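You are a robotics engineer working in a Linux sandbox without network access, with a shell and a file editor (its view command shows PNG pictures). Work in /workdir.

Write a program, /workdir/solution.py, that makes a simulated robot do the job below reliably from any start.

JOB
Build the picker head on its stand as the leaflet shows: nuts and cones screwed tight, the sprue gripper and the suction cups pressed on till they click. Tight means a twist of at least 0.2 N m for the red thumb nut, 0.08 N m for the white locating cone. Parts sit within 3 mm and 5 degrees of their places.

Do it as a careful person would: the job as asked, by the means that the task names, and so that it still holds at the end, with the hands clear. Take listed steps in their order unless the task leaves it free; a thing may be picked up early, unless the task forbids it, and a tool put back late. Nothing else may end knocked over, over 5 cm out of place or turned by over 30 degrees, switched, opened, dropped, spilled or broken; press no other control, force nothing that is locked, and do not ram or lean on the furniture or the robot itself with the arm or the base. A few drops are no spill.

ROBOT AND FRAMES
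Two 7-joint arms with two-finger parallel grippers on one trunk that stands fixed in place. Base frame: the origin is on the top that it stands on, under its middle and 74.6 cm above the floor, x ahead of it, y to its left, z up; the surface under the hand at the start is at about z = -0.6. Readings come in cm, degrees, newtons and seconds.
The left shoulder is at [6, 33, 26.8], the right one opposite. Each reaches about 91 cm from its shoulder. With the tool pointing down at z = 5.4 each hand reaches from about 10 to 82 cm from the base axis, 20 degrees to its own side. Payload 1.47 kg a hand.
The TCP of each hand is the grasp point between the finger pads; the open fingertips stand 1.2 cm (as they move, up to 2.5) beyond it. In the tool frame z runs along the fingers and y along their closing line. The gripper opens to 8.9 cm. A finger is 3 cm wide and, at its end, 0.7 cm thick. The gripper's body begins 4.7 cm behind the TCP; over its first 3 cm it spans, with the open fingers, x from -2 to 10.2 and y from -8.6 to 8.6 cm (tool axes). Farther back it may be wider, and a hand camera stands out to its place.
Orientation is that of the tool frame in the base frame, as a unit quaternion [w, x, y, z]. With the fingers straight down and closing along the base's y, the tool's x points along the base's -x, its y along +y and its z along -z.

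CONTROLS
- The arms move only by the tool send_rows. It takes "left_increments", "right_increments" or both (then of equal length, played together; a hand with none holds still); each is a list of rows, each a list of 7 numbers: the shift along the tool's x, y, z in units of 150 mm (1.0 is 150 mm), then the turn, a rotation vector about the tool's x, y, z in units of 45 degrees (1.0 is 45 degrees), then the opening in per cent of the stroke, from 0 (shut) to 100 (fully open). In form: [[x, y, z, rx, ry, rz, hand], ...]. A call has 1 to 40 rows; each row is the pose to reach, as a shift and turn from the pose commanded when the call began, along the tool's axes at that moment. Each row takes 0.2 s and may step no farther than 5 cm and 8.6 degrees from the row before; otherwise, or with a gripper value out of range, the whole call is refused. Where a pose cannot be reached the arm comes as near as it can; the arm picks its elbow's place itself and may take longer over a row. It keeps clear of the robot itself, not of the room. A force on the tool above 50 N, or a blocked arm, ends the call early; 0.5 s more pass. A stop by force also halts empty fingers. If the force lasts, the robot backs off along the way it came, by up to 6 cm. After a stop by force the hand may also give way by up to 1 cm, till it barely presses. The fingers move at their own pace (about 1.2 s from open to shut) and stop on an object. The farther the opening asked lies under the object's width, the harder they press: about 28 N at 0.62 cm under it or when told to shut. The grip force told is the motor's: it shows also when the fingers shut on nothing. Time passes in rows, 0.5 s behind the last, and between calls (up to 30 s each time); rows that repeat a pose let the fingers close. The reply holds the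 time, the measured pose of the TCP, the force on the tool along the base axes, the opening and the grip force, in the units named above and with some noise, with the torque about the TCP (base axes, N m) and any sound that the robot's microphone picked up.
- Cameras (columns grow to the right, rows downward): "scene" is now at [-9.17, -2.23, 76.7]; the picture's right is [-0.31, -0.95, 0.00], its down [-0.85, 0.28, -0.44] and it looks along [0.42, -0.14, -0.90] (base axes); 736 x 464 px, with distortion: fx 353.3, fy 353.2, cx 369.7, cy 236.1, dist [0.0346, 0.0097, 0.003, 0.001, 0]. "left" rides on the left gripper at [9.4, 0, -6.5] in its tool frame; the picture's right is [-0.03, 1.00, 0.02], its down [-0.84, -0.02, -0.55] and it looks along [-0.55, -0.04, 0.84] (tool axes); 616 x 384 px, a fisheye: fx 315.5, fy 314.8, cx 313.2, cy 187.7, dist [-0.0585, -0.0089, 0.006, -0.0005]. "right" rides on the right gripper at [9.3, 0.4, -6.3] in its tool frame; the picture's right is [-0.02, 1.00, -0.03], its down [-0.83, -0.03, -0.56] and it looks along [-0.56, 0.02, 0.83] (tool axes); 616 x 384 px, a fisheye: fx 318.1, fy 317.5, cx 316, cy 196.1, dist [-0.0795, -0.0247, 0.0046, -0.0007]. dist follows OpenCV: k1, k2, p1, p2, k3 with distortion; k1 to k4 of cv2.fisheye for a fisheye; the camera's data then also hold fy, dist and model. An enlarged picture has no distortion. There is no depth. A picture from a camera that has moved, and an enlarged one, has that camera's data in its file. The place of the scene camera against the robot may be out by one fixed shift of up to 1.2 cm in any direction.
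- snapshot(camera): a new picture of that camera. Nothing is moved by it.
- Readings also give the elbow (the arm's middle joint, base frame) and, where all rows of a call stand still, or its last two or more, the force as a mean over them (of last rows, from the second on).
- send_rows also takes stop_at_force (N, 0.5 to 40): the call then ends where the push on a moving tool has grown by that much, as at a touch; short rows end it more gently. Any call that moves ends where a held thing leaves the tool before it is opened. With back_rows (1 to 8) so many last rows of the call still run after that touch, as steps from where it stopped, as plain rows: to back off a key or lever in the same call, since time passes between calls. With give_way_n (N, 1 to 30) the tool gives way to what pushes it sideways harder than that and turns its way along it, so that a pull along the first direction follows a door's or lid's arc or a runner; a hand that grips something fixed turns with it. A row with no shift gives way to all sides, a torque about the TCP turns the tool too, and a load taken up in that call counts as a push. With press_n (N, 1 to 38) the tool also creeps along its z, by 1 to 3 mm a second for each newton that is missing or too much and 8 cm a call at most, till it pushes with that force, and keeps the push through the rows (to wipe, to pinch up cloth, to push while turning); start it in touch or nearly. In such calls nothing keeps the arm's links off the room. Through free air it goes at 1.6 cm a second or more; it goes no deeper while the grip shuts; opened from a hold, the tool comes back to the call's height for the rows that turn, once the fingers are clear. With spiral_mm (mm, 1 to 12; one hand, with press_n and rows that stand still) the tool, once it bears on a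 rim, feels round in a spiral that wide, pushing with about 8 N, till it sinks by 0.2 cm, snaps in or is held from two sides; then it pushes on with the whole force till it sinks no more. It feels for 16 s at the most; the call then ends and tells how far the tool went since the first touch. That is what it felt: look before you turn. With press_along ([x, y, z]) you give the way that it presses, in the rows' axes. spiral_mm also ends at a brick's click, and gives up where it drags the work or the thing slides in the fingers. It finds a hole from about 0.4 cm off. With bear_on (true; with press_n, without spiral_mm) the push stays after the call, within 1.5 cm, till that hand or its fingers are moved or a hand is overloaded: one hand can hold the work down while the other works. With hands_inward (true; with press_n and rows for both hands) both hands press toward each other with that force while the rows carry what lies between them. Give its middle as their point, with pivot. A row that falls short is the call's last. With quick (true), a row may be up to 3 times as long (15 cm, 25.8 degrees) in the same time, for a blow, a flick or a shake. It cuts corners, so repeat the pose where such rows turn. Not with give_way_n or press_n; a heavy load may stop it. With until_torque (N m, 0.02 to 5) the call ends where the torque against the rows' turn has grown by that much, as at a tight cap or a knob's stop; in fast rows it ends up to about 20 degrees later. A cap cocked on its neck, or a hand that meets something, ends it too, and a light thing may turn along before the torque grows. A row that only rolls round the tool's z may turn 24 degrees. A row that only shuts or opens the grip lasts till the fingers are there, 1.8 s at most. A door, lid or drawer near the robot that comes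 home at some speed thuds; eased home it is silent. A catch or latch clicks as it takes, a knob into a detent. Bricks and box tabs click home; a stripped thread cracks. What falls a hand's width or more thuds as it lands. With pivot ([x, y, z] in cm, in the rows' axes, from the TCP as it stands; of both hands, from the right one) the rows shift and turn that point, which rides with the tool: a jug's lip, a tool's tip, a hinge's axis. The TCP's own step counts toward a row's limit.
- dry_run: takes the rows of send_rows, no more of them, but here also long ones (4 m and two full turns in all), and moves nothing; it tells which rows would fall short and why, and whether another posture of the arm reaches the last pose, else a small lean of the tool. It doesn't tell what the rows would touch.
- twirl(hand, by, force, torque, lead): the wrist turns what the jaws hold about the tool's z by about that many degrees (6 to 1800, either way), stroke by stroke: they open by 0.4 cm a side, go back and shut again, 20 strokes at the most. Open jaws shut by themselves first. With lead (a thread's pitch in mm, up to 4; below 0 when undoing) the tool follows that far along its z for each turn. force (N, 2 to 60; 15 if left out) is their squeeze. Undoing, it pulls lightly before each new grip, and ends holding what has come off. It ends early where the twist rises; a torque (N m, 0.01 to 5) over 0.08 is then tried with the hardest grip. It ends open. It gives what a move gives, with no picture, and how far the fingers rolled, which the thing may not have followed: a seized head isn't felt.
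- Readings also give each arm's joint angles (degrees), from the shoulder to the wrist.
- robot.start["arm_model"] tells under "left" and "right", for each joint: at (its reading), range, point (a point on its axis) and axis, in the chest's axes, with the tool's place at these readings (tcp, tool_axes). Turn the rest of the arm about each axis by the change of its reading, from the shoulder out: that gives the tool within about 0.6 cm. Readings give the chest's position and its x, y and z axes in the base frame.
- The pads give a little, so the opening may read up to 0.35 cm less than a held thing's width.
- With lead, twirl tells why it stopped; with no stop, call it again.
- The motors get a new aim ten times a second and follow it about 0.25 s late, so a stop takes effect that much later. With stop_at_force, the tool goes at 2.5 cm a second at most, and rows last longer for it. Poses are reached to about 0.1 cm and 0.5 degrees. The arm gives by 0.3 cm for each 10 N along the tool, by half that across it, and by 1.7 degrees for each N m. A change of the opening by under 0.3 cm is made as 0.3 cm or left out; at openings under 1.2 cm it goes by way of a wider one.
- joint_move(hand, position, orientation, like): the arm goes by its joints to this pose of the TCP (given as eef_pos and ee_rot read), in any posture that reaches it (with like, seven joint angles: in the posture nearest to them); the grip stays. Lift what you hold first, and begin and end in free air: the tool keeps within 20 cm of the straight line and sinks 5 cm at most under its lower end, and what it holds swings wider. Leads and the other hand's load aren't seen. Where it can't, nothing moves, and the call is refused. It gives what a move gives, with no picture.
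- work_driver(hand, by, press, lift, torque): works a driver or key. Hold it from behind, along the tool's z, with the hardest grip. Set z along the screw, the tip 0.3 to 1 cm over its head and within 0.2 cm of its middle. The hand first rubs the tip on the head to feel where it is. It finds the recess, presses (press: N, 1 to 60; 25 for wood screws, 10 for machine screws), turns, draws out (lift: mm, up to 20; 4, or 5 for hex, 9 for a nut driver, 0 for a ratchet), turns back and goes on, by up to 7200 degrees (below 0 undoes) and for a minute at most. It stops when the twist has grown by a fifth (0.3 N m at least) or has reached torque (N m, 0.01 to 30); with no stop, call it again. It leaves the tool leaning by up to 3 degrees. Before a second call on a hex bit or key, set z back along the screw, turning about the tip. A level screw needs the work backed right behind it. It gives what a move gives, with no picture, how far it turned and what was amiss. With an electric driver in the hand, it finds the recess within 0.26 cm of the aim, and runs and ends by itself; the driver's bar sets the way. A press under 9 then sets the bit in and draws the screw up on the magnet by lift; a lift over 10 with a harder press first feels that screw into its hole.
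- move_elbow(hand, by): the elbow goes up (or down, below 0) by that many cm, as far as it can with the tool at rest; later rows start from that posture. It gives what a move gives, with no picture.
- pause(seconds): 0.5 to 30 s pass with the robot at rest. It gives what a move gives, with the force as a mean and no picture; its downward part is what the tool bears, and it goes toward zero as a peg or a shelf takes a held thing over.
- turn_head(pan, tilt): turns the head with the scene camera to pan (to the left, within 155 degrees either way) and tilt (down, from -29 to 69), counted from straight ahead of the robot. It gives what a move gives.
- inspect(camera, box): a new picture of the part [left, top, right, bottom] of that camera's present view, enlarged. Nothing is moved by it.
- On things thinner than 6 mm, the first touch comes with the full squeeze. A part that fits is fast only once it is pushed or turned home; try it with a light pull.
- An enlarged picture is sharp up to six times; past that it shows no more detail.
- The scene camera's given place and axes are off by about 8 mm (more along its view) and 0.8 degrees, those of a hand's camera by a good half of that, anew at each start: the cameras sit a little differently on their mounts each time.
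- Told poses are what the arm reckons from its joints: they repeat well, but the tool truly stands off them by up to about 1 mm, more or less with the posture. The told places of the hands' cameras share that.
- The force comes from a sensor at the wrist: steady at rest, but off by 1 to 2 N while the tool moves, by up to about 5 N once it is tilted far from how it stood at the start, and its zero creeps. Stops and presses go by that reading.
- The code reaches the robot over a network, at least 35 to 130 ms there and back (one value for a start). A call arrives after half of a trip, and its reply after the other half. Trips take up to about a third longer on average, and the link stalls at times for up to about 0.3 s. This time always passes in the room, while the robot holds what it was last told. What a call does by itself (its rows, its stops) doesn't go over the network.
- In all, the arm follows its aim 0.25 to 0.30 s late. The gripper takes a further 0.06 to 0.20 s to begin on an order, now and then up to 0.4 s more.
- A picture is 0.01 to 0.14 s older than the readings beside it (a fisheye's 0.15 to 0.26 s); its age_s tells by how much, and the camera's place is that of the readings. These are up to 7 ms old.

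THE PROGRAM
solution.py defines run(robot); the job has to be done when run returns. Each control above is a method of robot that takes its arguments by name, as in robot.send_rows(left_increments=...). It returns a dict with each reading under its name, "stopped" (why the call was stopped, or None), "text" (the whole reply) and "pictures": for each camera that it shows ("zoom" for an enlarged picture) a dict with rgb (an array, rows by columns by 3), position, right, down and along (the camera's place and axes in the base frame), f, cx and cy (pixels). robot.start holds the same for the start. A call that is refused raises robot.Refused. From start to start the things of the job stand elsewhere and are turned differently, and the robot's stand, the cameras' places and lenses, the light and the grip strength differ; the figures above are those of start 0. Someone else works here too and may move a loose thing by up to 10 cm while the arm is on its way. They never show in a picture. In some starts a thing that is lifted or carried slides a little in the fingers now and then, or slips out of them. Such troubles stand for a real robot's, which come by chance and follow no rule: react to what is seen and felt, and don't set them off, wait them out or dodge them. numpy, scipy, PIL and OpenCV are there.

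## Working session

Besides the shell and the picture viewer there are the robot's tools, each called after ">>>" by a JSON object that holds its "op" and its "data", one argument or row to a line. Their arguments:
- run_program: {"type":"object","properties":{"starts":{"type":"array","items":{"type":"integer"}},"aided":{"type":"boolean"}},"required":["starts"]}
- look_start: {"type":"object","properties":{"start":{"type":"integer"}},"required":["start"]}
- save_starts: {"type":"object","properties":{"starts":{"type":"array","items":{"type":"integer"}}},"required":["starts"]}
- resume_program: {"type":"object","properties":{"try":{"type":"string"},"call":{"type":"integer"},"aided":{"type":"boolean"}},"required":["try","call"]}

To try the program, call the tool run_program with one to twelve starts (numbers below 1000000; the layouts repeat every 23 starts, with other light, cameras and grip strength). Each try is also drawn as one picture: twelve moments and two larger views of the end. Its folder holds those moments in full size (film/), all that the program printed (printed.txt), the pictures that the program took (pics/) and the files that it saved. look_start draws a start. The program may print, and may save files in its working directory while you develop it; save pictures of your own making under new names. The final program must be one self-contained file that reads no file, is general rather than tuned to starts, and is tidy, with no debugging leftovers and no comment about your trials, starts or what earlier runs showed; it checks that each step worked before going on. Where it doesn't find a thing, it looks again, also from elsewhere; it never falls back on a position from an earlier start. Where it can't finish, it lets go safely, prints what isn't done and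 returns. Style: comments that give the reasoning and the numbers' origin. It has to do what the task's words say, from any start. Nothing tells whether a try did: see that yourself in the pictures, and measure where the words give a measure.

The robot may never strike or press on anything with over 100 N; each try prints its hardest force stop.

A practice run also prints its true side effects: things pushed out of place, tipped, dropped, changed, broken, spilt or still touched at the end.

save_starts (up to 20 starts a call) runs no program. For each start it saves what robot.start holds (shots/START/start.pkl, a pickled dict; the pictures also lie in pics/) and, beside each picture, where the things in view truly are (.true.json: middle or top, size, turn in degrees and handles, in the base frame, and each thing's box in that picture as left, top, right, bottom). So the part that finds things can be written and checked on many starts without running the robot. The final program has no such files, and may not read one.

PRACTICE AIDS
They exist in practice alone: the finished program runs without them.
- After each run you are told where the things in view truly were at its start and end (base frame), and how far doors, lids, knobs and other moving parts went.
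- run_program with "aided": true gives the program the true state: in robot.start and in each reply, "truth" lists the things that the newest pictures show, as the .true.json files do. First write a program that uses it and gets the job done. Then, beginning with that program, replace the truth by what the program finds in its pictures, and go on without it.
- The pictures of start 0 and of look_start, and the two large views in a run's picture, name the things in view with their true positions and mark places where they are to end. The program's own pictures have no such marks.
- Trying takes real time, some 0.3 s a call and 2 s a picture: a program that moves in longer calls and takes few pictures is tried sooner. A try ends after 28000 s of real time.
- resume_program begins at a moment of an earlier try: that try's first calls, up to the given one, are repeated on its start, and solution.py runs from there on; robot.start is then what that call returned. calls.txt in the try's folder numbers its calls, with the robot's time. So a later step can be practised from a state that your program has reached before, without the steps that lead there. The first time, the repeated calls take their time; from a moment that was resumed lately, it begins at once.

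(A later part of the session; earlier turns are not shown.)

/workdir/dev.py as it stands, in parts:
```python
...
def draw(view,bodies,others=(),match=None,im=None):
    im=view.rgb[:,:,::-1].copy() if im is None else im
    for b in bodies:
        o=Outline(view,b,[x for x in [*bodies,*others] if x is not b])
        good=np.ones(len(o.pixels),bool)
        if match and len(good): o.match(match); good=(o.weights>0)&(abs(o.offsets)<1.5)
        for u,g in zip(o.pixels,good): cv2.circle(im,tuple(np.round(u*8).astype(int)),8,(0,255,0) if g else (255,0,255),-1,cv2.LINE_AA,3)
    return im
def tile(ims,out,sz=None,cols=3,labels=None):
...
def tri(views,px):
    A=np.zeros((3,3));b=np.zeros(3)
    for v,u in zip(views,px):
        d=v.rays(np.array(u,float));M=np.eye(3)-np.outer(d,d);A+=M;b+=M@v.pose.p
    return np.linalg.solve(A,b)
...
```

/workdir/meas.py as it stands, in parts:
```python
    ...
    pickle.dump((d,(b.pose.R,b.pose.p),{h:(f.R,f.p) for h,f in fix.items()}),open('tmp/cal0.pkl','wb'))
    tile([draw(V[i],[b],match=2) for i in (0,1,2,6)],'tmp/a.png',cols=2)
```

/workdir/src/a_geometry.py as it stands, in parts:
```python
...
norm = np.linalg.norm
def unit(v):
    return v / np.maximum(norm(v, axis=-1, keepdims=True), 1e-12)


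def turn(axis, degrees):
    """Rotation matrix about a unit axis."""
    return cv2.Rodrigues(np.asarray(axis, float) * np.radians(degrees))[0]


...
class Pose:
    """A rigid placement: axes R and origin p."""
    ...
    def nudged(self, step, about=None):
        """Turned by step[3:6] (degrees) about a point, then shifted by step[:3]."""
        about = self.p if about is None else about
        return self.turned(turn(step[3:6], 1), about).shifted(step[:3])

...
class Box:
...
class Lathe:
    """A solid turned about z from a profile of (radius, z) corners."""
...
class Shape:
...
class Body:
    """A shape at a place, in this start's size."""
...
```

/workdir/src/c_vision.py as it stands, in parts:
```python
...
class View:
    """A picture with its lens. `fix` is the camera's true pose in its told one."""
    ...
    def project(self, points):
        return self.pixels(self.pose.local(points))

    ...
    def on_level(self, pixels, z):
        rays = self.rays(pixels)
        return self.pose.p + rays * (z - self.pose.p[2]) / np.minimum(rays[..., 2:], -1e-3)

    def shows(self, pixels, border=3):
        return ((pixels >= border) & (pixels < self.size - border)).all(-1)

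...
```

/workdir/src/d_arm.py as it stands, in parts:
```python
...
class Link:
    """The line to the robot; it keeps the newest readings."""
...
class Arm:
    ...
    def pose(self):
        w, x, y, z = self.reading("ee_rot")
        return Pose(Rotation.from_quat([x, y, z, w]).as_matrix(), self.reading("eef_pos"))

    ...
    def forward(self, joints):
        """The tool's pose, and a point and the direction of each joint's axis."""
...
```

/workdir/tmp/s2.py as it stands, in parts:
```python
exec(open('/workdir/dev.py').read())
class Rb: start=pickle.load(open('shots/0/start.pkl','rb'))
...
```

>>> {"op": "run_program", "data": {
  "starts": [0,2,4,5,6,9,10,11],
  "aided": true
}}

```text
start 0: the program crashed; ended at 31 s after 28 calls; force stops 0; side effects: none; picture: runs/011_start0/film.png
truly, at the start (base frame, cm): aluminium rail middle [12.2, -12.2, 0.4], turned -62.0 degrees; aluminium rail middle [39.9, 1.8, 0.4], turned 99.0 degrees; brass cup stem middle [44.2, -32.7, 1.7], turned 104.0 degrees; brass cup stem middle [25.2, -52.1, 1.7], turned -31.0 degrees; brass cup stem middle [26.0, -38.4, 1.7], turned 128.0 degrees; brass cup stem middle [38.0, -29.2, 1.7], turned 24.0 degrees; red thumb nut middle [25.7, -26.3, 0.2], turned 30.0 degrees; white locating cone middle [37.6, -18.0, 0.4], turned 56.0 degrees; red thumb nut middle [16.0, -46.4, 0.2], turned 168.0 degrees; white locating cone middle [31.0, -2.9, 0.4], turned 62.0 degrees; blue suction cup middle [22.6, 14.0, 0.6], turned 105.0 degrees; blue suction cup middle [31.7, -28.3, 0.6], turned 29.0 degrees; blue suction cup middle [21.8, -8.9, 0.6], turned -5.0 degrees; blue suction cup middle [29.4, -42.8, 0.6], turned -91.0 degrees; sprue gripper middle [37.3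, -56.9, 0.4], turned -48.0 degrees; leaflet middle [58.9, -7.8, 13.4], turned -96.0 degrees
truly, at the end (base frame, cm): aluminium rail middle [12.2, -12.2, 0.4], turned -62.0 degrees; aluminium rail middle [39.9, 1.8, 0.4], turned 99.0 degrees; brass cup stem middle [44.2, -32.7, 1.7], turned 104.0 degrees; brass cup stem middle [25.2, -52.1, 1.7], turned -31.0 degrees; brass cup stem middle [26.0, -38.4, 1.7], turned 128.0 degrees; brass cup stem middle [38.0, -29.2, 1.7], turned 24.0 degrees; red thumb nut middle [25.7, -26.3, 0.2], turned 30.0 degrees; white locating cone middle [37.6, -18.0, 0.4], turned 56.0 degrees; red thumb nut middle [16.0, -46.4, 0.2], turned 168.0 degrees; white locating cone middle [31.0, -2.9, 0.4], turned 62.0 degrees; blue suction cup middle [22.6, 14.0, 0.6], turned 105.0 degrees; blue suction cup middle [31.7, -28.3, 0.6], turned 29.0 degrees; blue suction cup middle [21.8, -8.9, 0.6], turned -5.0 degrees; blue suction cup middle [29.4, -42.8, 0.6], turned -91.0 degrees; sprue gripper middle [37.3, -56.9, 0.4], turned -48.0 degrees
Traceback (most recent call last):
  File "solution.py", line 710, in run
    if c==(-22,32,40): s.go(L,cam(L,(8,26,40),-90,0))
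                       ~~~~^^^^^^^^^^^^^^^^^^^^^^^^^^
  File "solution.py", line 651, in go
    q=a.posture(P); r=a.travel(a.arc(a.pose,P)); say('   go',q.round(),a.joints.round(),round(norm(a.pose.p-P.p),2),'elbow',round(norm(a.forward(q)[1][3]-a.reading('elbow')),1))
                      ~~~~~~~~^^^^^^^^^^^^^^^^^
  File "solution.py", line 606, in travel
    for leg in np.array_split(np.array(path, object), -(-len(path) // 10)):
                                                         ~~~^^^^^^
TypeError: object of type 'NoneType' has no len()

start 2: the program ran to its end; ended at 9 s after 9 calls; force stops 0; side effects: none; picture: runs/011_start2/film.png
truly, at the start (base frame, cm): aluminium rail middle [47.4, 27.4, 0.4], turned -140.0 degrees; aluminium rail middle [42.3, 47.9, 0.4], turned 133.0 degrees; brass cup stem middle [20.2, 10.1, 1.9], turned -63.0 degrees; brass cup stem middle [23.1, -29.6, 1.9], turned 74.0 degrees; brass cup stem middle [11.7, 11.9, 1.9], turned 176.0 degrees; brass cup stem middle [-7.7, 7.5, 1.9], turned -104.0 degrees; red thumb nut middle [21.9, 28.1, 0.2], turned -113.0 degrees; white locating cone middle [32.8, 8.5, 0.4], turned 45.0 degrees; red thumb nut middle [30.9, 24.5, 0.2], turned -30.0 degrees; white locating cone middle [20.5, 38.3, 0.4], turned 63.0 degrees; blue suction cup middle [13.4, 0.8, 0.7], turned -146.0 degrees; blue suction cup middle [34.1, 21.1, 0.7], turned -60.0 degrees; blue suction cup middle [18.1, 24.4, 0.7], turned 174.0 degrees; blue suction cup middle [21.3, 5.0, 0.7], turned 5.0 degrees; sprue gripper middle [32.4, -22.3, 0.4], turned 170.0 degrees; leaflet middle [53.6, 0.2, 13.1], turned -131.0 degrees
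truly, at the end (base frame, cm): aluminium rail middle [47.4, 27.4, 0.4], turned -140.0 degrees; aluminium rail middle [42.3, 47.9, 0.4], turned 133.0 degrees; brass cup stem middle [20.2, 10.1, 1.9], turned -63.0 degrees; brass cup stem middle [23.1, -29.6, 1.9], turned 74.0 degrees; brass cup stem middle [11.7, 11.9, 1.9], turned 176.0 degrees; brass cup stem middle [-7.7, 7.5, 1.9], turned -104.0 degrees; red thumb nut middle [21.9, 28.1, 0.2], turned -113.0 degrees; white locating cone middle [32.8, 8.5, 0.4], turned 45.0 degrees; red thumb nut middle [30.9, 24.5, 0.2], turned -30.0 degrees; white locating cone middle [20.5, 38.3, 0.4], turned 63.0 degrees; blue suction cup middle [13.4, 0.8, 0.7], turned -146.0 degrees; blue suction cup middle [34.1, 21.1, 0.7], turned -60.0 degrees; blue suction cup middle [18.1, 24.4, 0.7], turned 174.0 degrees; blue suction cup middle [21.3, 5.0, 0.7], turned 5.0 degrees; sprue gripper middle [32.4, -22.3, 0.4], turned 170.0 degrees; leaflet middle [53.6, 0.2, 13.1], turned -131.0 degrees

start 4: the program ran to its end; ended at 9 s after 9 calls; force stops 0; side effects: none; picture: runs/011_start4/film.png
truly, at the start (base frame, cm): aluminium rail middle [27.5, -4.0, 0.9], turned 35.0 degrees; aluminium rail middle [21.2, 12.6, 0.9], turned 51.0 degrees; brass cup stem middle [28.0, -21.9, 2.2], turned 94.0 degrees; brass cup stem middle [37.4, -44.6, 2.2], turned -149.0 degrees; brass cup stem middle [15.4, -22.1, 2.2], turned -125.0 degrees; brass cup stem middle [5.0, -42.9, 2.2], turned -94.0 degrees; red thumb nut middle [22.5, -26.0, 0.7], turned 165.0 degrees; white locating cone middle [47.6, 6.7, 0.9], turned 34.0 degrees; red thumb nut middle [29.4, -13.6, 0.7], turned -88.0 degrees; white locating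 cone middle [5.7, 15.0, 0.9], turned -47.0 degrees; blue suction cup middle [5.8, -21.1, 1.1], turned 84.0 degrees; blue suction cup middle [29.5, 13.7, 1.1], turned -180.0 degrees; blue suction cup middle [23.5, -43.4, 1.1], turned -178.0 degrees; blue suction cup middle [28.0, -59.9, 1.1], turned 137.0 degrees; sprue gripper middle [10.8, -42.3, 0.9], turned -168.0 degrees; leaflet middle [52.3, -27.0, 14.1], turned -90.0 degrees
truly, at the end (base frame, cm): aluminium rail middle [27.5, -4.0, 0.9], turned 35.0 degrees; aluminium rail middle [21.2, 12.6, 0.9], turned 51.0 degrees; brass cup stem middle [28.0, -21.9, 2.2], turned 94.0 degrees; brass cup stem middle [37.4, -44.6, 2.2], turned -149.0 degrees; brass cup stem middle [15.4, -22.1, 2.2], turned -125.0 degrees; brass cup stem middle [5.0, -42.9, 2.2], turned -94.0 degrees; red thumb nut middle [22.5, -26.0, 0.7], turned 165.0 degrees; white locating cone middle [47.6, 6.7, 0.9], turned 34.0 degrees; red thumb nut middle [29.4, -13.6, 0.7], turned -88.0 degrees; white locating cone middle [5.7, 15.0, 0.9], turned -47.0 degrees; blue suction cup middle [5.8, -21.1, 1.1], turned 84.0 degrees; blue suction cup middle [29.5, 13.7, 1.1], turned -180.0 degrees; blue suction cup middle [23.5, -43.4, 1.1], turned -178.0 degrees; blue suction cup middle [28.0, -59.9, 1.1], turned 137.0 degrees; sprue gripper middle [10.8, -42.3, 0.9], turned -168.0 degrees; leaflet middle [52.3, -27.0, 14.1], turned -90.0 degrees

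start 5: the program ran to its end; ended at 8 s after 9 calls; force stops 0; side effects: none; picture: runs/011_start5/film.png
truly, at the start (base frame, cm): aluminium rail middle [41.4, 17.8, 0.5], turned -99.0 degrees; aluminium rail middle [20.3, 17.9, 0.5], turned -75.0 degrees; brass cup stem middle [40.0, -21.9, 2.0], turned -10.0 degrees; brass cup stem middle [48.9, -46.5, 2.0], turned -177.0 degrees; brass cup stem middle [37.1, -17.1, 2.0], turned -79.0 degrees; brass cup stem middle [24.8, -49.4, 2.0], turned -27.0 degrees; red thumb nut middle [32.9, -62.4, 0.3], turned -152.0 degrees; white locating cone middle [38.7, -1.2, 0.5], turned -100.0 degrees; red thumb nut middle [14.1, -24.1, 0.3], turned 126.0 degrees; white locating cone middle [11.7, -16.1, 0.5], turned -14.0 degrees; blue suction cup middle [28.6, -6.9, 0.8], turned 20.0 degrees; blue suction cup middle [22.6, -33.9, 0.8], turned 155.0 degrees; blue suction cup middle [39.0, -10.0, 0.8], turned 55.0 degrees; blue suction cup middle [29.0, -39.4, 0.8], turned -50.0 degrees; sprue gripper middle [16.3, -42.0, 0.5], turned 178.0 degrees; leaflet middle [59.1, -17.3, 12.8], turned -99.0 degrees
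truly, at the end (base frame, cm): aluminium rail middle [41.4, 17.8, 0.5], turned -99.0 degrees; aluminium rail middle [20.3, 17.9, 0.5], turned -75.0 degrees; brass cup stem middle [40.0, -21.9, 2.0], turned -10.0 degrees; brass cup stem middle [48.9, -46.5, 2.0], turned -177.0 degrees; brass cup stem middle [37.1, -17.1, 2.0], turned -79.0 degrees; brass cup stem middle [24.8, -49.4, 2.0], turned -27.0 degrees; red thumb nut middle [32.9, -62.4, 0.3], turned -152.0 degrees; white locating cone middle [38.7, -1.2, 0.5], turned -100.0 degrees; red thumb nut middle [14.1, -24.1, 0.3], turned 126.0 degrees; white locating cone middle [11.7, -16.1, 0.5], turned -14.0 degrees; blue suction cup middle [28.6, -6.9, 0.8], turned 20.0 degrees; blue suction cup middle [22.6, -33.9, 0.8], turned 155.0 degrees; blue suction cup middle [39.0, -10.0, 0.8], turned 55.0 degrees; blue suction cup middle [29.0, -39.4, 0.8], turned -50.0 degrees; sprue gripper middle [16.3, -42.0, 0.5], turned 178.0 degrees; leaflet middle [59.1, -17.3, 12.8], turned -99.0 degrees

start 6: the program ran to its end; ended at 8 s after 9 calls; force stops 0; side effects: none; picture: runs/011_start6/film.png
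truly, at the start (base frame, cm): aluminium rail middle [17.2, 21.5, 0.5], turned -26.0 degrees; aluminium rail middle [36.0, 18.9, 0.5], turned -97.0 degrees; brass cup stem middle [30.0, -21.9, 1.8], turned -8.0 degrees; brass cup stem middle [11.4, -0.5, 1.8], turned 18.0 degrees; brass cup stem middle [40.5, -12.9, 1.8], turned 128.0 degrees; brass cup stem middle [24.5, -33.1, 1.8], turned 5.0 degrees; red thumb nut middle [8.0, -22.3, 0.3], turned 96.0 degrees; white locating cone middle [28.8, -16.5, 0.5], turned -72.0 degrees; red thumb nut middle [31.5, -12.7, 0.3], turned -3.0 degrees; white locating cone middle [13.5, -7.1, 0.5], turned -22.0 degrees; blue suction cup middle [47.3, -44.0, 0.8], turned 100.0 degrees; blue suction cup middle [39.1, -1.8, 0.8], turned 138.0 degrees; blue suction cup middle [2.0, 20.7, 0.8], turned -9.0 degrees; blue suction cup middle [21.3, -15.6, 0.8], turned 23.0 degrees; sprue gripper middle [17.0, -24.1, 0.5], turned -70.0 degrees; leaflet middle [53.7, -1.4, 13.8], turned -81.0 degrees
truly, at the end (base frame, cm): aluminium rail middle [17.2, 21.5, 0.5], turned -26.0 degrees; aluminium rail middle [36.0, 18.9, 0.5], turned -97.0 degrees; brass cup stem middle [30.0, -21.9, 1.8], turned -8.0 degrees; brass cup stem middle [11.4, -0.5, 1.8], turned 18.0 degrees; brass cup stem middle [40.5, -12.9, 1.8], turned 128.0 degrees; brass cup stem middle [24.5, -33.1, 1.8], turned 5.0 degrees; red thumb nut middle [8.0, -22.3, 0.3], turned 96.0 degrees; white locating cone middle [28.8, -16.5, 0.5], turned -72.0 degrees; red thumb nut middle [31.5, -12.7, 0.3], turned -3.0 degrees; white locating cone middle [13.5, -7.1, 0.5], turned -22.0 degrees; blue suction cup middle [47.3, -44.0, 0.8], turned 100.0 degrees; blue suction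 cup middle [39.1, -1.8, 0.8], turned 138.0 degrees; blue suction cup middle [2.0, 20.7, 0.8], turned -9.0 degrees; blue suction cup middle [21.3, -15.6, 0.8], turned 23.0 degrees; sprue gripper middle [17.0, -24.1, 0.5], turned -70.0 degrees; leaflet middle [53.7, -1.4, 13.8], turned -81.0 degrees

start 9: the program ran to its end; ended at 8 s after 9 calls; force stops 0; side effects: none; picture: runs/011_start9/film.png
truly, at the start (base frame, cm): aluminium rail middle [37.4, -7.0, 0.4], turned -70.0 degrees; aluminium rail middle [36.7, 19.0, 0.4], turned -101.0 degrees; brass cup stem middle [6.0, -54.9, 1.8], turned 142.0 degrees; brass cup stem middle [17.3, -50.6, 1.8], turned -132.0 degrees; brass cup stem middle [24.6, -36.2, 1.8], turned -85.0 degrees; brass cup stem middle [25.4, -50.2, 1.8], turned -81.0 degrees; red thumb nut middle [41.3, -29.1, 0.2], turned 61.0 degrees; white locating cone middle [10.0, -21.5, 0.4], turned 99.0 degrees; red thumb nut middle [16.7, -37.5, 0.2], turned 138.0 degrees; white locating cone middle [32.6, -28.4, 0.4], turned -107.0 degrees; blue suction cup middle [23.3, -42.9, 0.7], turned -4.0 degrees; blue suction cup middle [9.8, 14.4, 0.7], turned -73.0 degrees; blue suction cup middle [47.4, -46.0, 0.7], turned 5.0 degrees; blue suction cup middle [15.9, -31.5, 0.7], turned -116.0 degrees; sprue gripper middle [6.9, 7.2, 0.4], turned 83.0 degrees; leaflet middle [56.7, -16.2, 13.6], turned -92.0 degrees
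truly, at the end (base frame, cm): aluminium rail middle [37.4, -7.0, 0.4], turned -70.0 degrees; aluminium rail middle [36.7, 19.0, 0.4], turned -101.0 degrees; brass cup stem middle [6.0, -54.9, 1.8], turned 142.0 degrees; brass cup stem middle [17.3, -50.6, 1.8], turned -132.0 degrees; brass cup stem middle [24.6, -36.2, 1.8], turned -85.0 degrees; brass cup stem middle [25.4, -50.2, 1.8], turned -81.0 degrees; red thumb nut middle [41.3, -29.1, 0.2], turned 61.0 degrees; white locating cone middle [10.0, -21.5, 0.4], turned 99.0 degrees; red thumb nut middle [16.7, -37.5, 0.2], turned 138.0 degrees; white locating cone middle [32.6, -28.4, 0.4], turned -107.0 degrees; blue suction cup middle [23.3, -42.9, 0.7], turned -4.0 degrees; blue suction cup middle [9.8, 14.4, 0.7], turned -73.0 degrees; blue suction cup middle [47.4, -46.0, 0.7], turned 5.0 degrees; blue suction cup middle [15.9, -31.5, 0.7], turned -116.0 degrees; sprue gripper middle [6.9, 7.2, 0.4], turned 83.0 degrees; leaflet middle [56.7, -16.2, 13.6], turned -92.0 degrees

start 10: the program ran to its end; ended at 9 s after 9 calls; force stops 0; side effects: none; picture: runs/011_start10/film.png
truly, at the start (base frame, cm): aluminium rail middle [32.0, -0.8, 0.7], turned -49.0 degrees; aluminium rail middle [10.7, 4.2, 0.7], turned 111.0 degrees; brass cup stem middle [38.4, -19.3, 2.1], turned 73.0 degrees; brass cup stem middle [30.0, -55.7, 2.1], turned -14.0 degrees; brass cup stem middle [46.0, -31.2, 2.1], turned -156.0 degrees; brass cup stem middle [30.4, -33.7, 2.1], turned 118.0 degrees; red thumb nut middle [6.0, 22.8, 0.5], turned 37.0 degrees; white locating cone middle [41.8, 20.3, 0.7], turned -166.0 degrees; red thumb nut middle [22.4, -20.5, 0.5], turned 174.0 degrees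; white locating cone middle [22.2, 16.2, 0.7], turned -168.0 degrees; blue suction cup middle [31.8, -17.1, 1.0], turned -45.0 degrees; blue suction cup middle [47.5, -35.9, 1.0], turned -126.0 degrees; blue suction cup middle [22.8, -45.1, 1.0], turned 147.0 degrees; blue suction cup middle [18.8, -24.3, 1.0], turned 3.0 degrees; sprue gripper middle [14.1, -14.3, 0.7], turned -95.0 degrees; stem rack middle [37.4, -37.0, 1.1], turned -81.0 degrees
truly, at the end (base frame, cm): aluminium rail middle [32.0, -0.8, 0.7], turned -49.0 degrees; aluminium rail middle [10.7, 4.2, 0.7], turned 111.0 degrees; brass cup stem middle [38.4, -19.3, 2.1], turned 73.0 degrees; brass cup stem middle [30.0, -55.7, 2.1], turned -14.0 degrees; brass cup stem middle [46.0, -31.2, 2.1], turned -156.0 degrees; brass cup stem middle [30.4, -33.7, 2.1], turned 118.0 degrees; red thumb nut middle [6.0, 22.8, 0.5], turned 37.0 degrees; white locating cone middle [41.8, 20.3, 0.7], turned -166.0 degrees; red thumb nut middle [22.4, -20.5, 0.5], turned 174.0 degrees; white locating cone middle [22.2, 16.2, 0.7], turned -168.0 degrees; blue suction cup middle [31.8, -17.1, 1.0], turned -45.0 degrees; blue suction cup middle [47.5, -35.9, 1.0], turned -126.0 degrees; blue suction cup middle [22.8, -45.1, 1.0], turned 147.0 degrees; blue suction cup middle [18.8, -24.3, 1.0], turned 3.0 degrees; sprue gripper middle [14.1, -14.3, 0.7], turned -95.0 degrees; stem rack middle [37.4, -37.0, 1.1], turned -81.0 degrees

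start 11: the program ran to its end; ended at 9 s after 9 calls; force stops 0; side effects: none; picture: runs/011_start11/film.png
truly, at the start (base frame, cm): aluminium rail middle [43.4, 9.5, 0.2], turned 147.0 degrees; aluminium rail middle [14.0, 9.6, 0.2], turned -89.0 degrees; brass cup stem middle [27.0, -8.4, 1.5], turned 50.0 degrees; brass cup stem middle [32.9, -27.7, 1.5], turned 14.0 degrees; brass cup stem middle [31.5, -31.0, 1.5], turned 49.0 degrees; brass cup stem middle [34.3, -34.5, 1.5], turned -103.0 degrees; red thumb nut middle [24.4, -32.5, 0.0], turned -168.0 degrees; white locating cone middle [22.8, 7.4, 0.2], turned 59.0 degrees; red thumb nut middle [29.9, -39.6, 0.0], turned -126.0 degrees; white locating cone middle [23.6, -45.3, 0.2], turned 75.0 degrees; blue suction cup middle [32.7, -47.9, 0.4], turned -94.0 degrees; blue suction cup middle [28.7, 13.9, 0.4], turned 177.0 degrees; blue suction cup middle [13.0, -10.2, 0.4], turned 167.0 degrees; blue suction cup middle [43.6, -54.3, 0.4], turned 23.0 degrees; sprue gripper middle [16.7, 27.9, 0.2], turned -171.0 degrees; stem rack middle [42.1, -41.9, 0.6], turned -108.0 degrees
truly, at the end (base frame, cm): aluminium rail middle [43.4, 9.5, 0.2], turned 147.0 degrees; aluminium rail middle [14.0, 9.6, 0.2], turned -89.0 degrees; brass cup stem middle [27.0, -8.4, 1.5], turned 50.0 degrees; brass cup stem middle [32.9, -27.7, 1.5], turned 14.0 degrees; brass cup stem middle [31.5, -31.0, 1.5], turned 49.0 degrees; brass cup stem middle [34.3, -34.5, 1.5], turned -103.0 degrees; red thumb nut middle [24.4, -32.5, 0.0], turned -168.0 degrees; white locating cone middle [22.8, 7.4, 0.2], turned 59.0 degrees; red thumb nut middle [29.9, -39.6, 0.0], turned -126.0 degrees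; white locating cone middle [23.6, -45.3, 0.2], turned 75.0 degrees; blue suction cup middle [32.7, -47.9, 0.4], turned -94.0 degrees; blue suction cup middle [28.7, 13.9, 0.4], turned 177.0 degrees; blue suction cup middle [13.0, -10.2, 0.4], turned 167.0 degrees; blue suction cup middle [43.6, -54.3, 0.4], turned 23.0 degrees; sprue gripper middle [16.7, 27.9, 0.2], turned -171.0 degrees; stem rack middle [42.1, -41.9, 0.6], turned -108.0 degrees
```

```bash
cd /workdir; cat > tmp/s1.py <<'E'
exec(open('/workdir/dev.py').read())
P=pickle.load(open(f'runs/011_start0/pics.pkl','rb'))
ims=[]
for p in P[1:2]+P[3:]:
    v=View(p['pic']); im=(255*(v.rgb[:,:,::-1]/255)**.6).astype(np.uint8).copy()
    for z in range(0,80,10):
        u=v.project(np.array([0,0,z],float)); cv2.circle(im,tuple(u.astype(int)),2,(0,0,255),-1); cv2.putText(im,str(z),tuple(u.astype(int)),0,.4,(0,255,255))
    ims.append(im)
tile(ims,'tmp/a.png',None,2,range(9))
E
python3 tmp/s1.py
```

```text
(no output)
```

View /workdir/tmp/a.png

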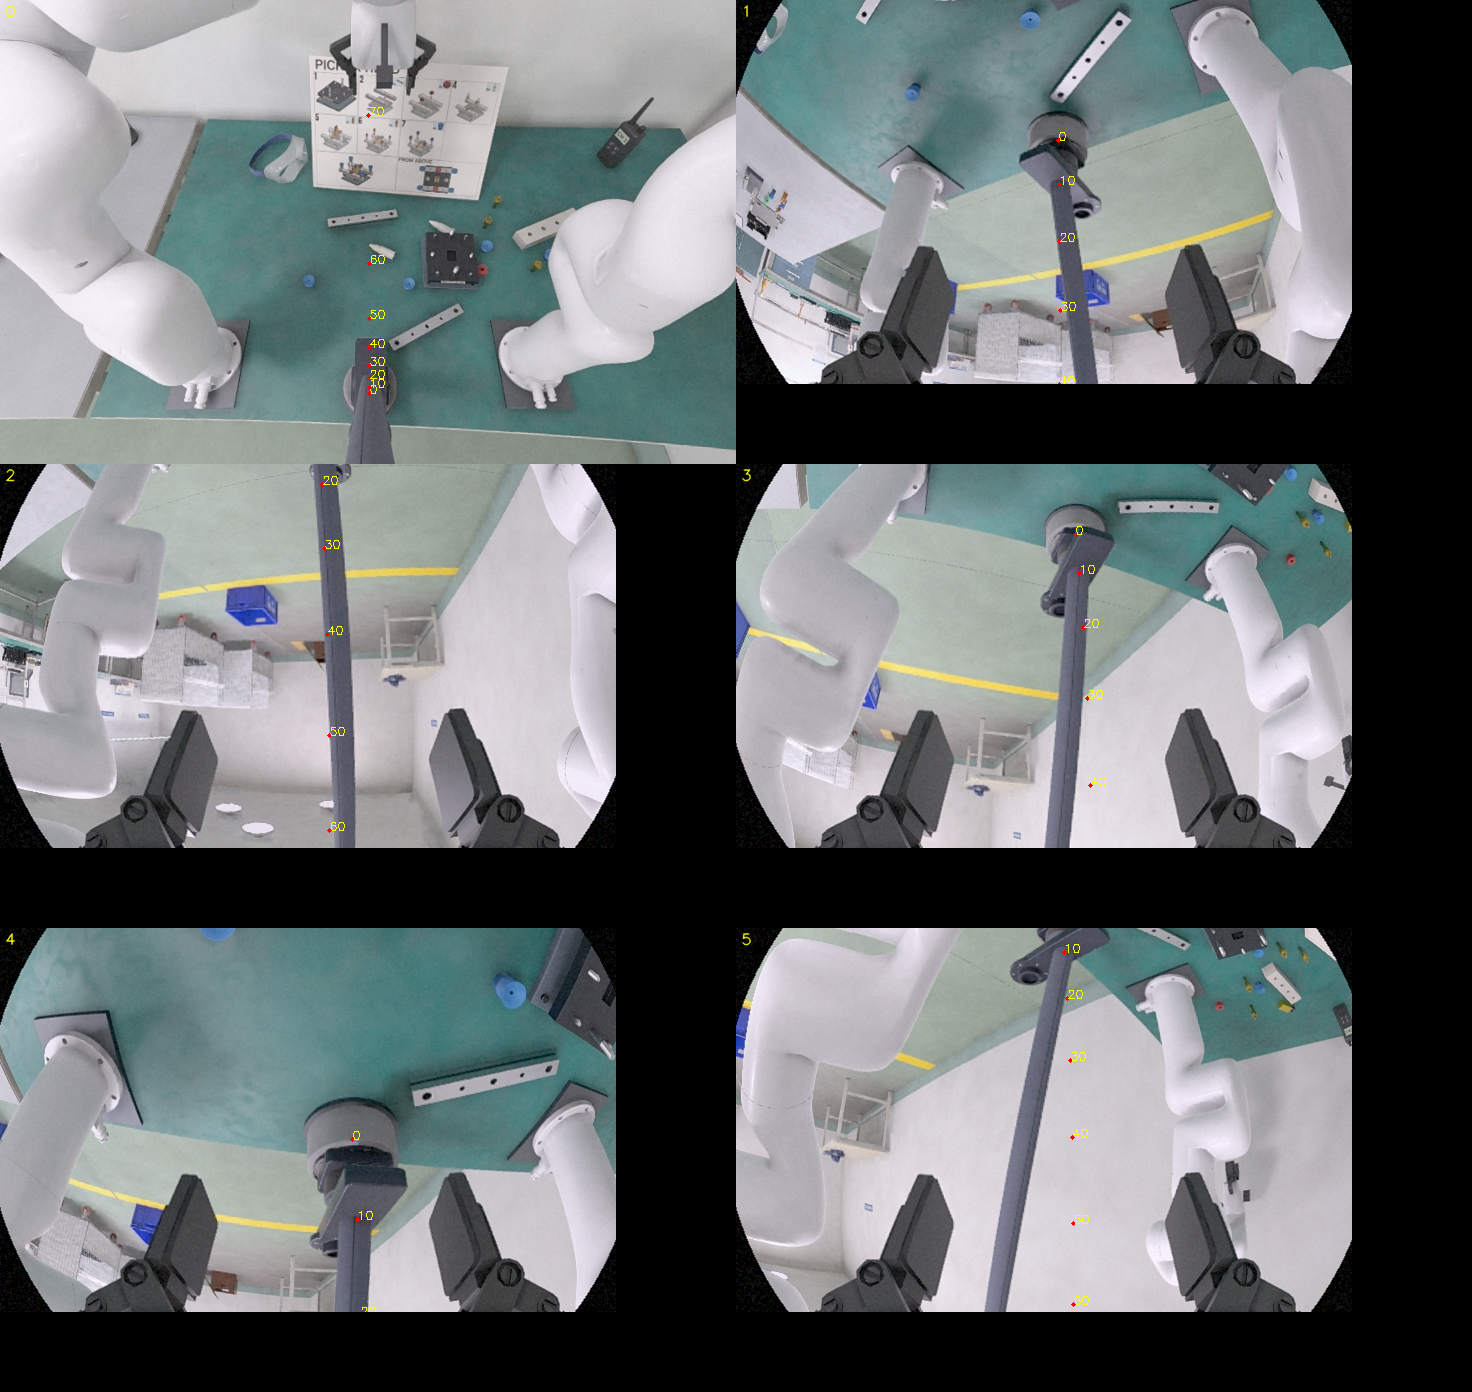

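```bash
cd /workdir && cat > tmp/s1.py <<'E'
exec(open('/workdir/dev.py').read())
P=pickle.load(open(f'runs/011_start0/pics.pkl','rb'))
Q=P[1:2]+P[3:]
fix=Pose().nudged(np.array([.187,.389,-.03,-.226,-.212,-.181]))
V=[View(p['pic'],fix if i else Pose()) for i,p in enumerate(Q)]
def t(*a): print(tri([V[i] for i,_,_ in a],[(x-736*(i%2),y-464*(i//2)) for i,x,y in a]))
t((3,1097,529),(4,345,1170),(1,1020,158)); t((3,1113,540),(4,405,1175),(1,1044,145)); t((3,1056,605),(1,1086,207),(5,1030,974))
print('plate',[V[4].on_level(np.array(u,float),0) for u in((37,1019-928),(108,1013-928),(142,1122-928),(571,1085-928),(607,1097-928),(509,1158-928))])
class Rb: start=pickle.load(open('shots/0/start.pkl','rb'))
link=Link(Rb); A=dict(left=Arm(link,'left'),right=Arm(link,'right'))
for a in A.values():
    T,p,ax=a.forward(np.zeros(7)); print(p,ax,T.p)
def caps(a,q):
    T,p,ax=a.forward(np.array(q)); ax=ax*a.senses[:,None]
    sh,el,wr=p[1],p[3],p[5]
    return [(sh-Z*27,sh-Z*8,4.8),(sh-ax[1]*0,sh+ax[1]*8,5.2),(sh+ax[1]*8,sh+ax[1]*8+ax[2]*12,5),(sh+ax[2]*12,sh+ax[2]*23,5),(el,el-ax[3]*7,4.8),(el-ax[3]*7,wr+ax[4]*20,4.6),(wr+ax[4]*20,wr+ax[5]*6,4.2),(wr+ax[5]*6,wr,4.2)]
ims=[]
pole=Body(Shape([Lathe([(5.3,0),(5.3,5.5)]),Box(22,5.4,7,9.5,(-4.2,0))]),Pose())
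bar=Body(Shape([Box(2.2,2.2,0,66,counts=(2,2,40))]),Pose(turn(Y,-9),[0,0,9]))
for v,p in zip(V,Q):
    im=(255*(v.rgb[:,:,::-1]/255)**.8).astype(np.uint8).copy(); draw(v,[pole,bar],im=im)
    for h,a in A.items():
        for p0,p1,r in caps(a,p['joints'][h]):
            for c in np.linspace(p0,p1,2+int(norm(p1-p0)/8)):
                d=unit(c-v.pose.p); e=unit(np.cross(d,Z)); f=np.cross(d,e); an=np.linspace(0,6.3,30)[:,None]
                u=v.project(c+r*(e*np.cos(an)+f*np.sin(an)))
                if abs(u).max()<1200: cv2.polylines(im,[u.astype(np.int32)],False,(0,0,255) if h=='left' else (255,0,0))
    ims.append(im)
tile(ims,'tmp/a.png',None,2,range(9))
E
python3 tmp/s1.py
```

```text
[ 8.184  1.849 10.281]
[ 7.436 -2.196  9.714]
[-8.73   0.019 10.062]
plate [array([14.254, 38.394,  0.   ]), array([14.202, 26.121,  0.   ]), array([-2.066, 26.238,  0.   ]), array([ 13.669, -26.773,   0.   ]), array([ 13.947, -38.687,   0.   ]), array([ -2.373, -26.104,   0.   ])]
[[  6.     33.01   26.79 ]
 [  6.     33.01   26.79 ]
 [  5.999  33.012  56.096]
 [ 11.25   33.009  56.098]
 [  3.496  33.013  90.342]
 [  3.496  33.013  90.342]
 [ -4.111  33.011 100.039]] [[ 0.  0. -1.]
 [ 0.  1.  0.]
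 [ 0. -0. -1.]
 [ 0.  1. -0.]
 [ 0. -0. -1.]
 [ 0.  1. -0.]
 [ 0. -0. -1.]] [ -4.111  33.012 115.019]
[[  6.    -32.99   26.79 ]
 [  6.    -32.99   26.79 ]
 [  6.001 -32.995  56.089]
 [ 11.254 -32.994  56.092]
 [  3.503 -32.992  90.34 ]
 [  3.503 -32.992  90.34 ]
 [ -4.1   -32.99  100.047]] [[ 0.  0.  1.]
 [ 0.  1.  0.]
 [ 0.  0.  1.]
 [ 0.  1. -0.]
 [ 0.  0.  1.]
 [-0.  1. -0.]
 [ 0. -0.  1.]] [ -4.104 -32.99  115.027]
```

View /workdir/tmp/a.png

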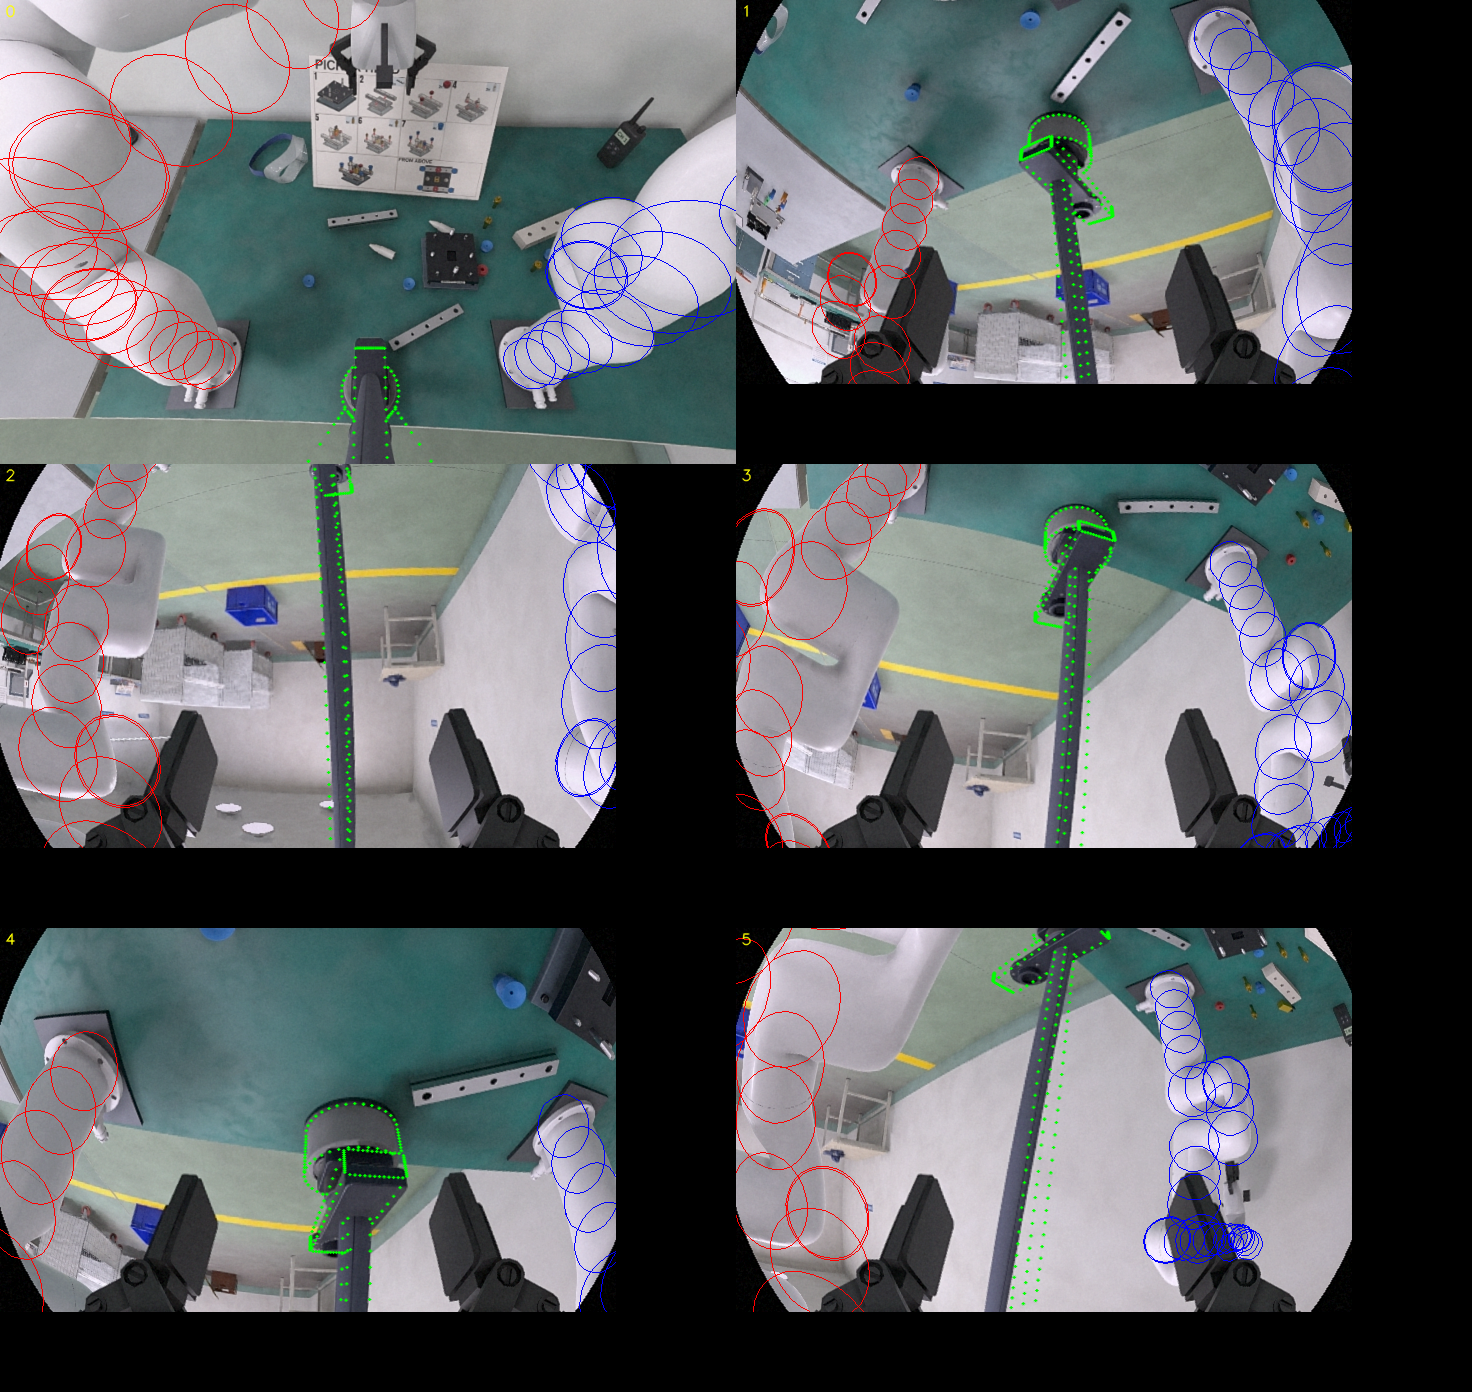

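```bash
cd /workdir
cat > tmp/s1.py <<'E'
exec(open('/workdir/dev.py').read())
im=np.full((700,1400,3),255,np.uint8)
cols={'nut':(0,0,255),'cup':(255,0,0),'stem':(0,140,200),'gripper':(0,220,255),'cone':(200,0,200),'rail':(120,120,120)}
def put(c,col,r=2):
    u,v,l=np.log(c[0]/c[1]),np.log(c[2]/c[1]),np.log(c.mean())
    cv2.circle(im,(int(350+u*200),int(250-v*200)),r,col,-1); cv2.circle(im,(int(1050+u*200),int(150-l*200)),r,col,-1)
for s in (0,2,4,5,6,9,10,11):
    P=pickle.load(open(f'runs/009_start{s}/pics.pkl','rb'))
    for h in('left','right'):
        Q=[p for p in P if p['cam']==h and p['tag']=='survey']; ws=[]
        for p in Q:
            a=np.asarray(p['pic']['rgb'],float)[::3,::3].reshape(-1,3); a=a[a.max(1)<250]; m=a.min(1); ws.append(np.median(a[m>np.percentile(m,90)],0))
        w=np.median(ws,0); print(s,h,*ws)
        for p in Q:
            v=View(p['pic']); img=cv2.GaussianBlur(v.rgb.astype(np.float32),(0,0),1)+2
            pts=np.c_[np.random.uniform(15,40,150),np.random.uniform(-60,35,150),np.zeros(150)]; u=v.project(pts); u=u[v.shows(u)&(u[:,1]<250)&(norm(u-v.centre,axis=1)<280)].astype(int)
            for x,y in u: put(img[y,x]/w,(0,160,0),1)
            for t in p['truth']:
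                k=t['name'].split()[-1]
                if k in cols:
                    for d in ([.6,0,0],[-.6,0,0],[0,.6,0],[0,-.6,0]):
                        c=np.array(t['centre'])+d+[0,0,.8]
                        if k=='rail': c+=turn(Z,t['yaw'])@X*1.8
                        u=v.project(c)
                        if v.shows(u) and u[1]<250 and norm(u-v.centre)<270: put(img[int(u[1]),int(u[0])]/w,cols[k])
for x in(350,1050): cv2.line(im,(x,0),(x,700),0)
cv2.line(im,(0,250),(700,250),0);cv2.line(im,(700,150),(1400,150),0)
cv2.imwrite('tmp/a.png',im)
E
python3 tmp/s1.py
```

```text
0 left [182. 176. 191.] [214. 199. 206.] [168. 163. 172.] [152. 148. 161.]
0 right [163. 154. 141.] [172. 160. 146.] [210. 190. 175.] [194. 181. 169.]
2 left [212.5 227.  218. ] [212. 225. 211.] [167. 183. 181.] [188. 206. 204.]
2 right [177. 176. 158.] [167. 166. 152.] [228. 223. 201.] [205. 204. 188.]
4 left [164. 173. 172.] [156. 165. 158.] [171. 181. 174.] [179. 192. 193.]
4 right [103. 107. 107.] [138. 137. 139.] [139. 141. 143.] [125. 129. 135.]
5 left [160. 180. 159.] [175. 190. 170.] [200. 215. 191.] [159. 174. 162.]
5 right [153. 151. 138.] [153. 146. 132.] [158. 152. 139.] [181. 176. 165.]
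6 left [166. 177. 174.] [183. 193. 187.] [160. 171. 173.] [159. 172. 177.]
6 right [154. 168. 156.] [151. 164. 151.] [206. 216. 197.] [181. 192. 177.]
9 left [189. 197. 165.] [210. 210. 181.] [185. 189. 167.] [200. 202. 185.]
9 right [144. 151. 123.] [182. 176. 150.] [181. 172. 150.] [165. 165. 143.]
10 left [184. 181. 191.] [179. 176. 185.] [203. 204. 213.] [205. 211. 228.]
10 right [169. 179. 175.] [157. 169. 161.] [202. 209. 201.] [201. 212. 208.]
11 left [161. 174. 165.] [144. 157. 150.] [156. 170. 163.] [149. 163. 158.]
11 right [162. 174. 149.] [157. 164. 138.] [166. 174. 148.] [179. 193. 167.]
```

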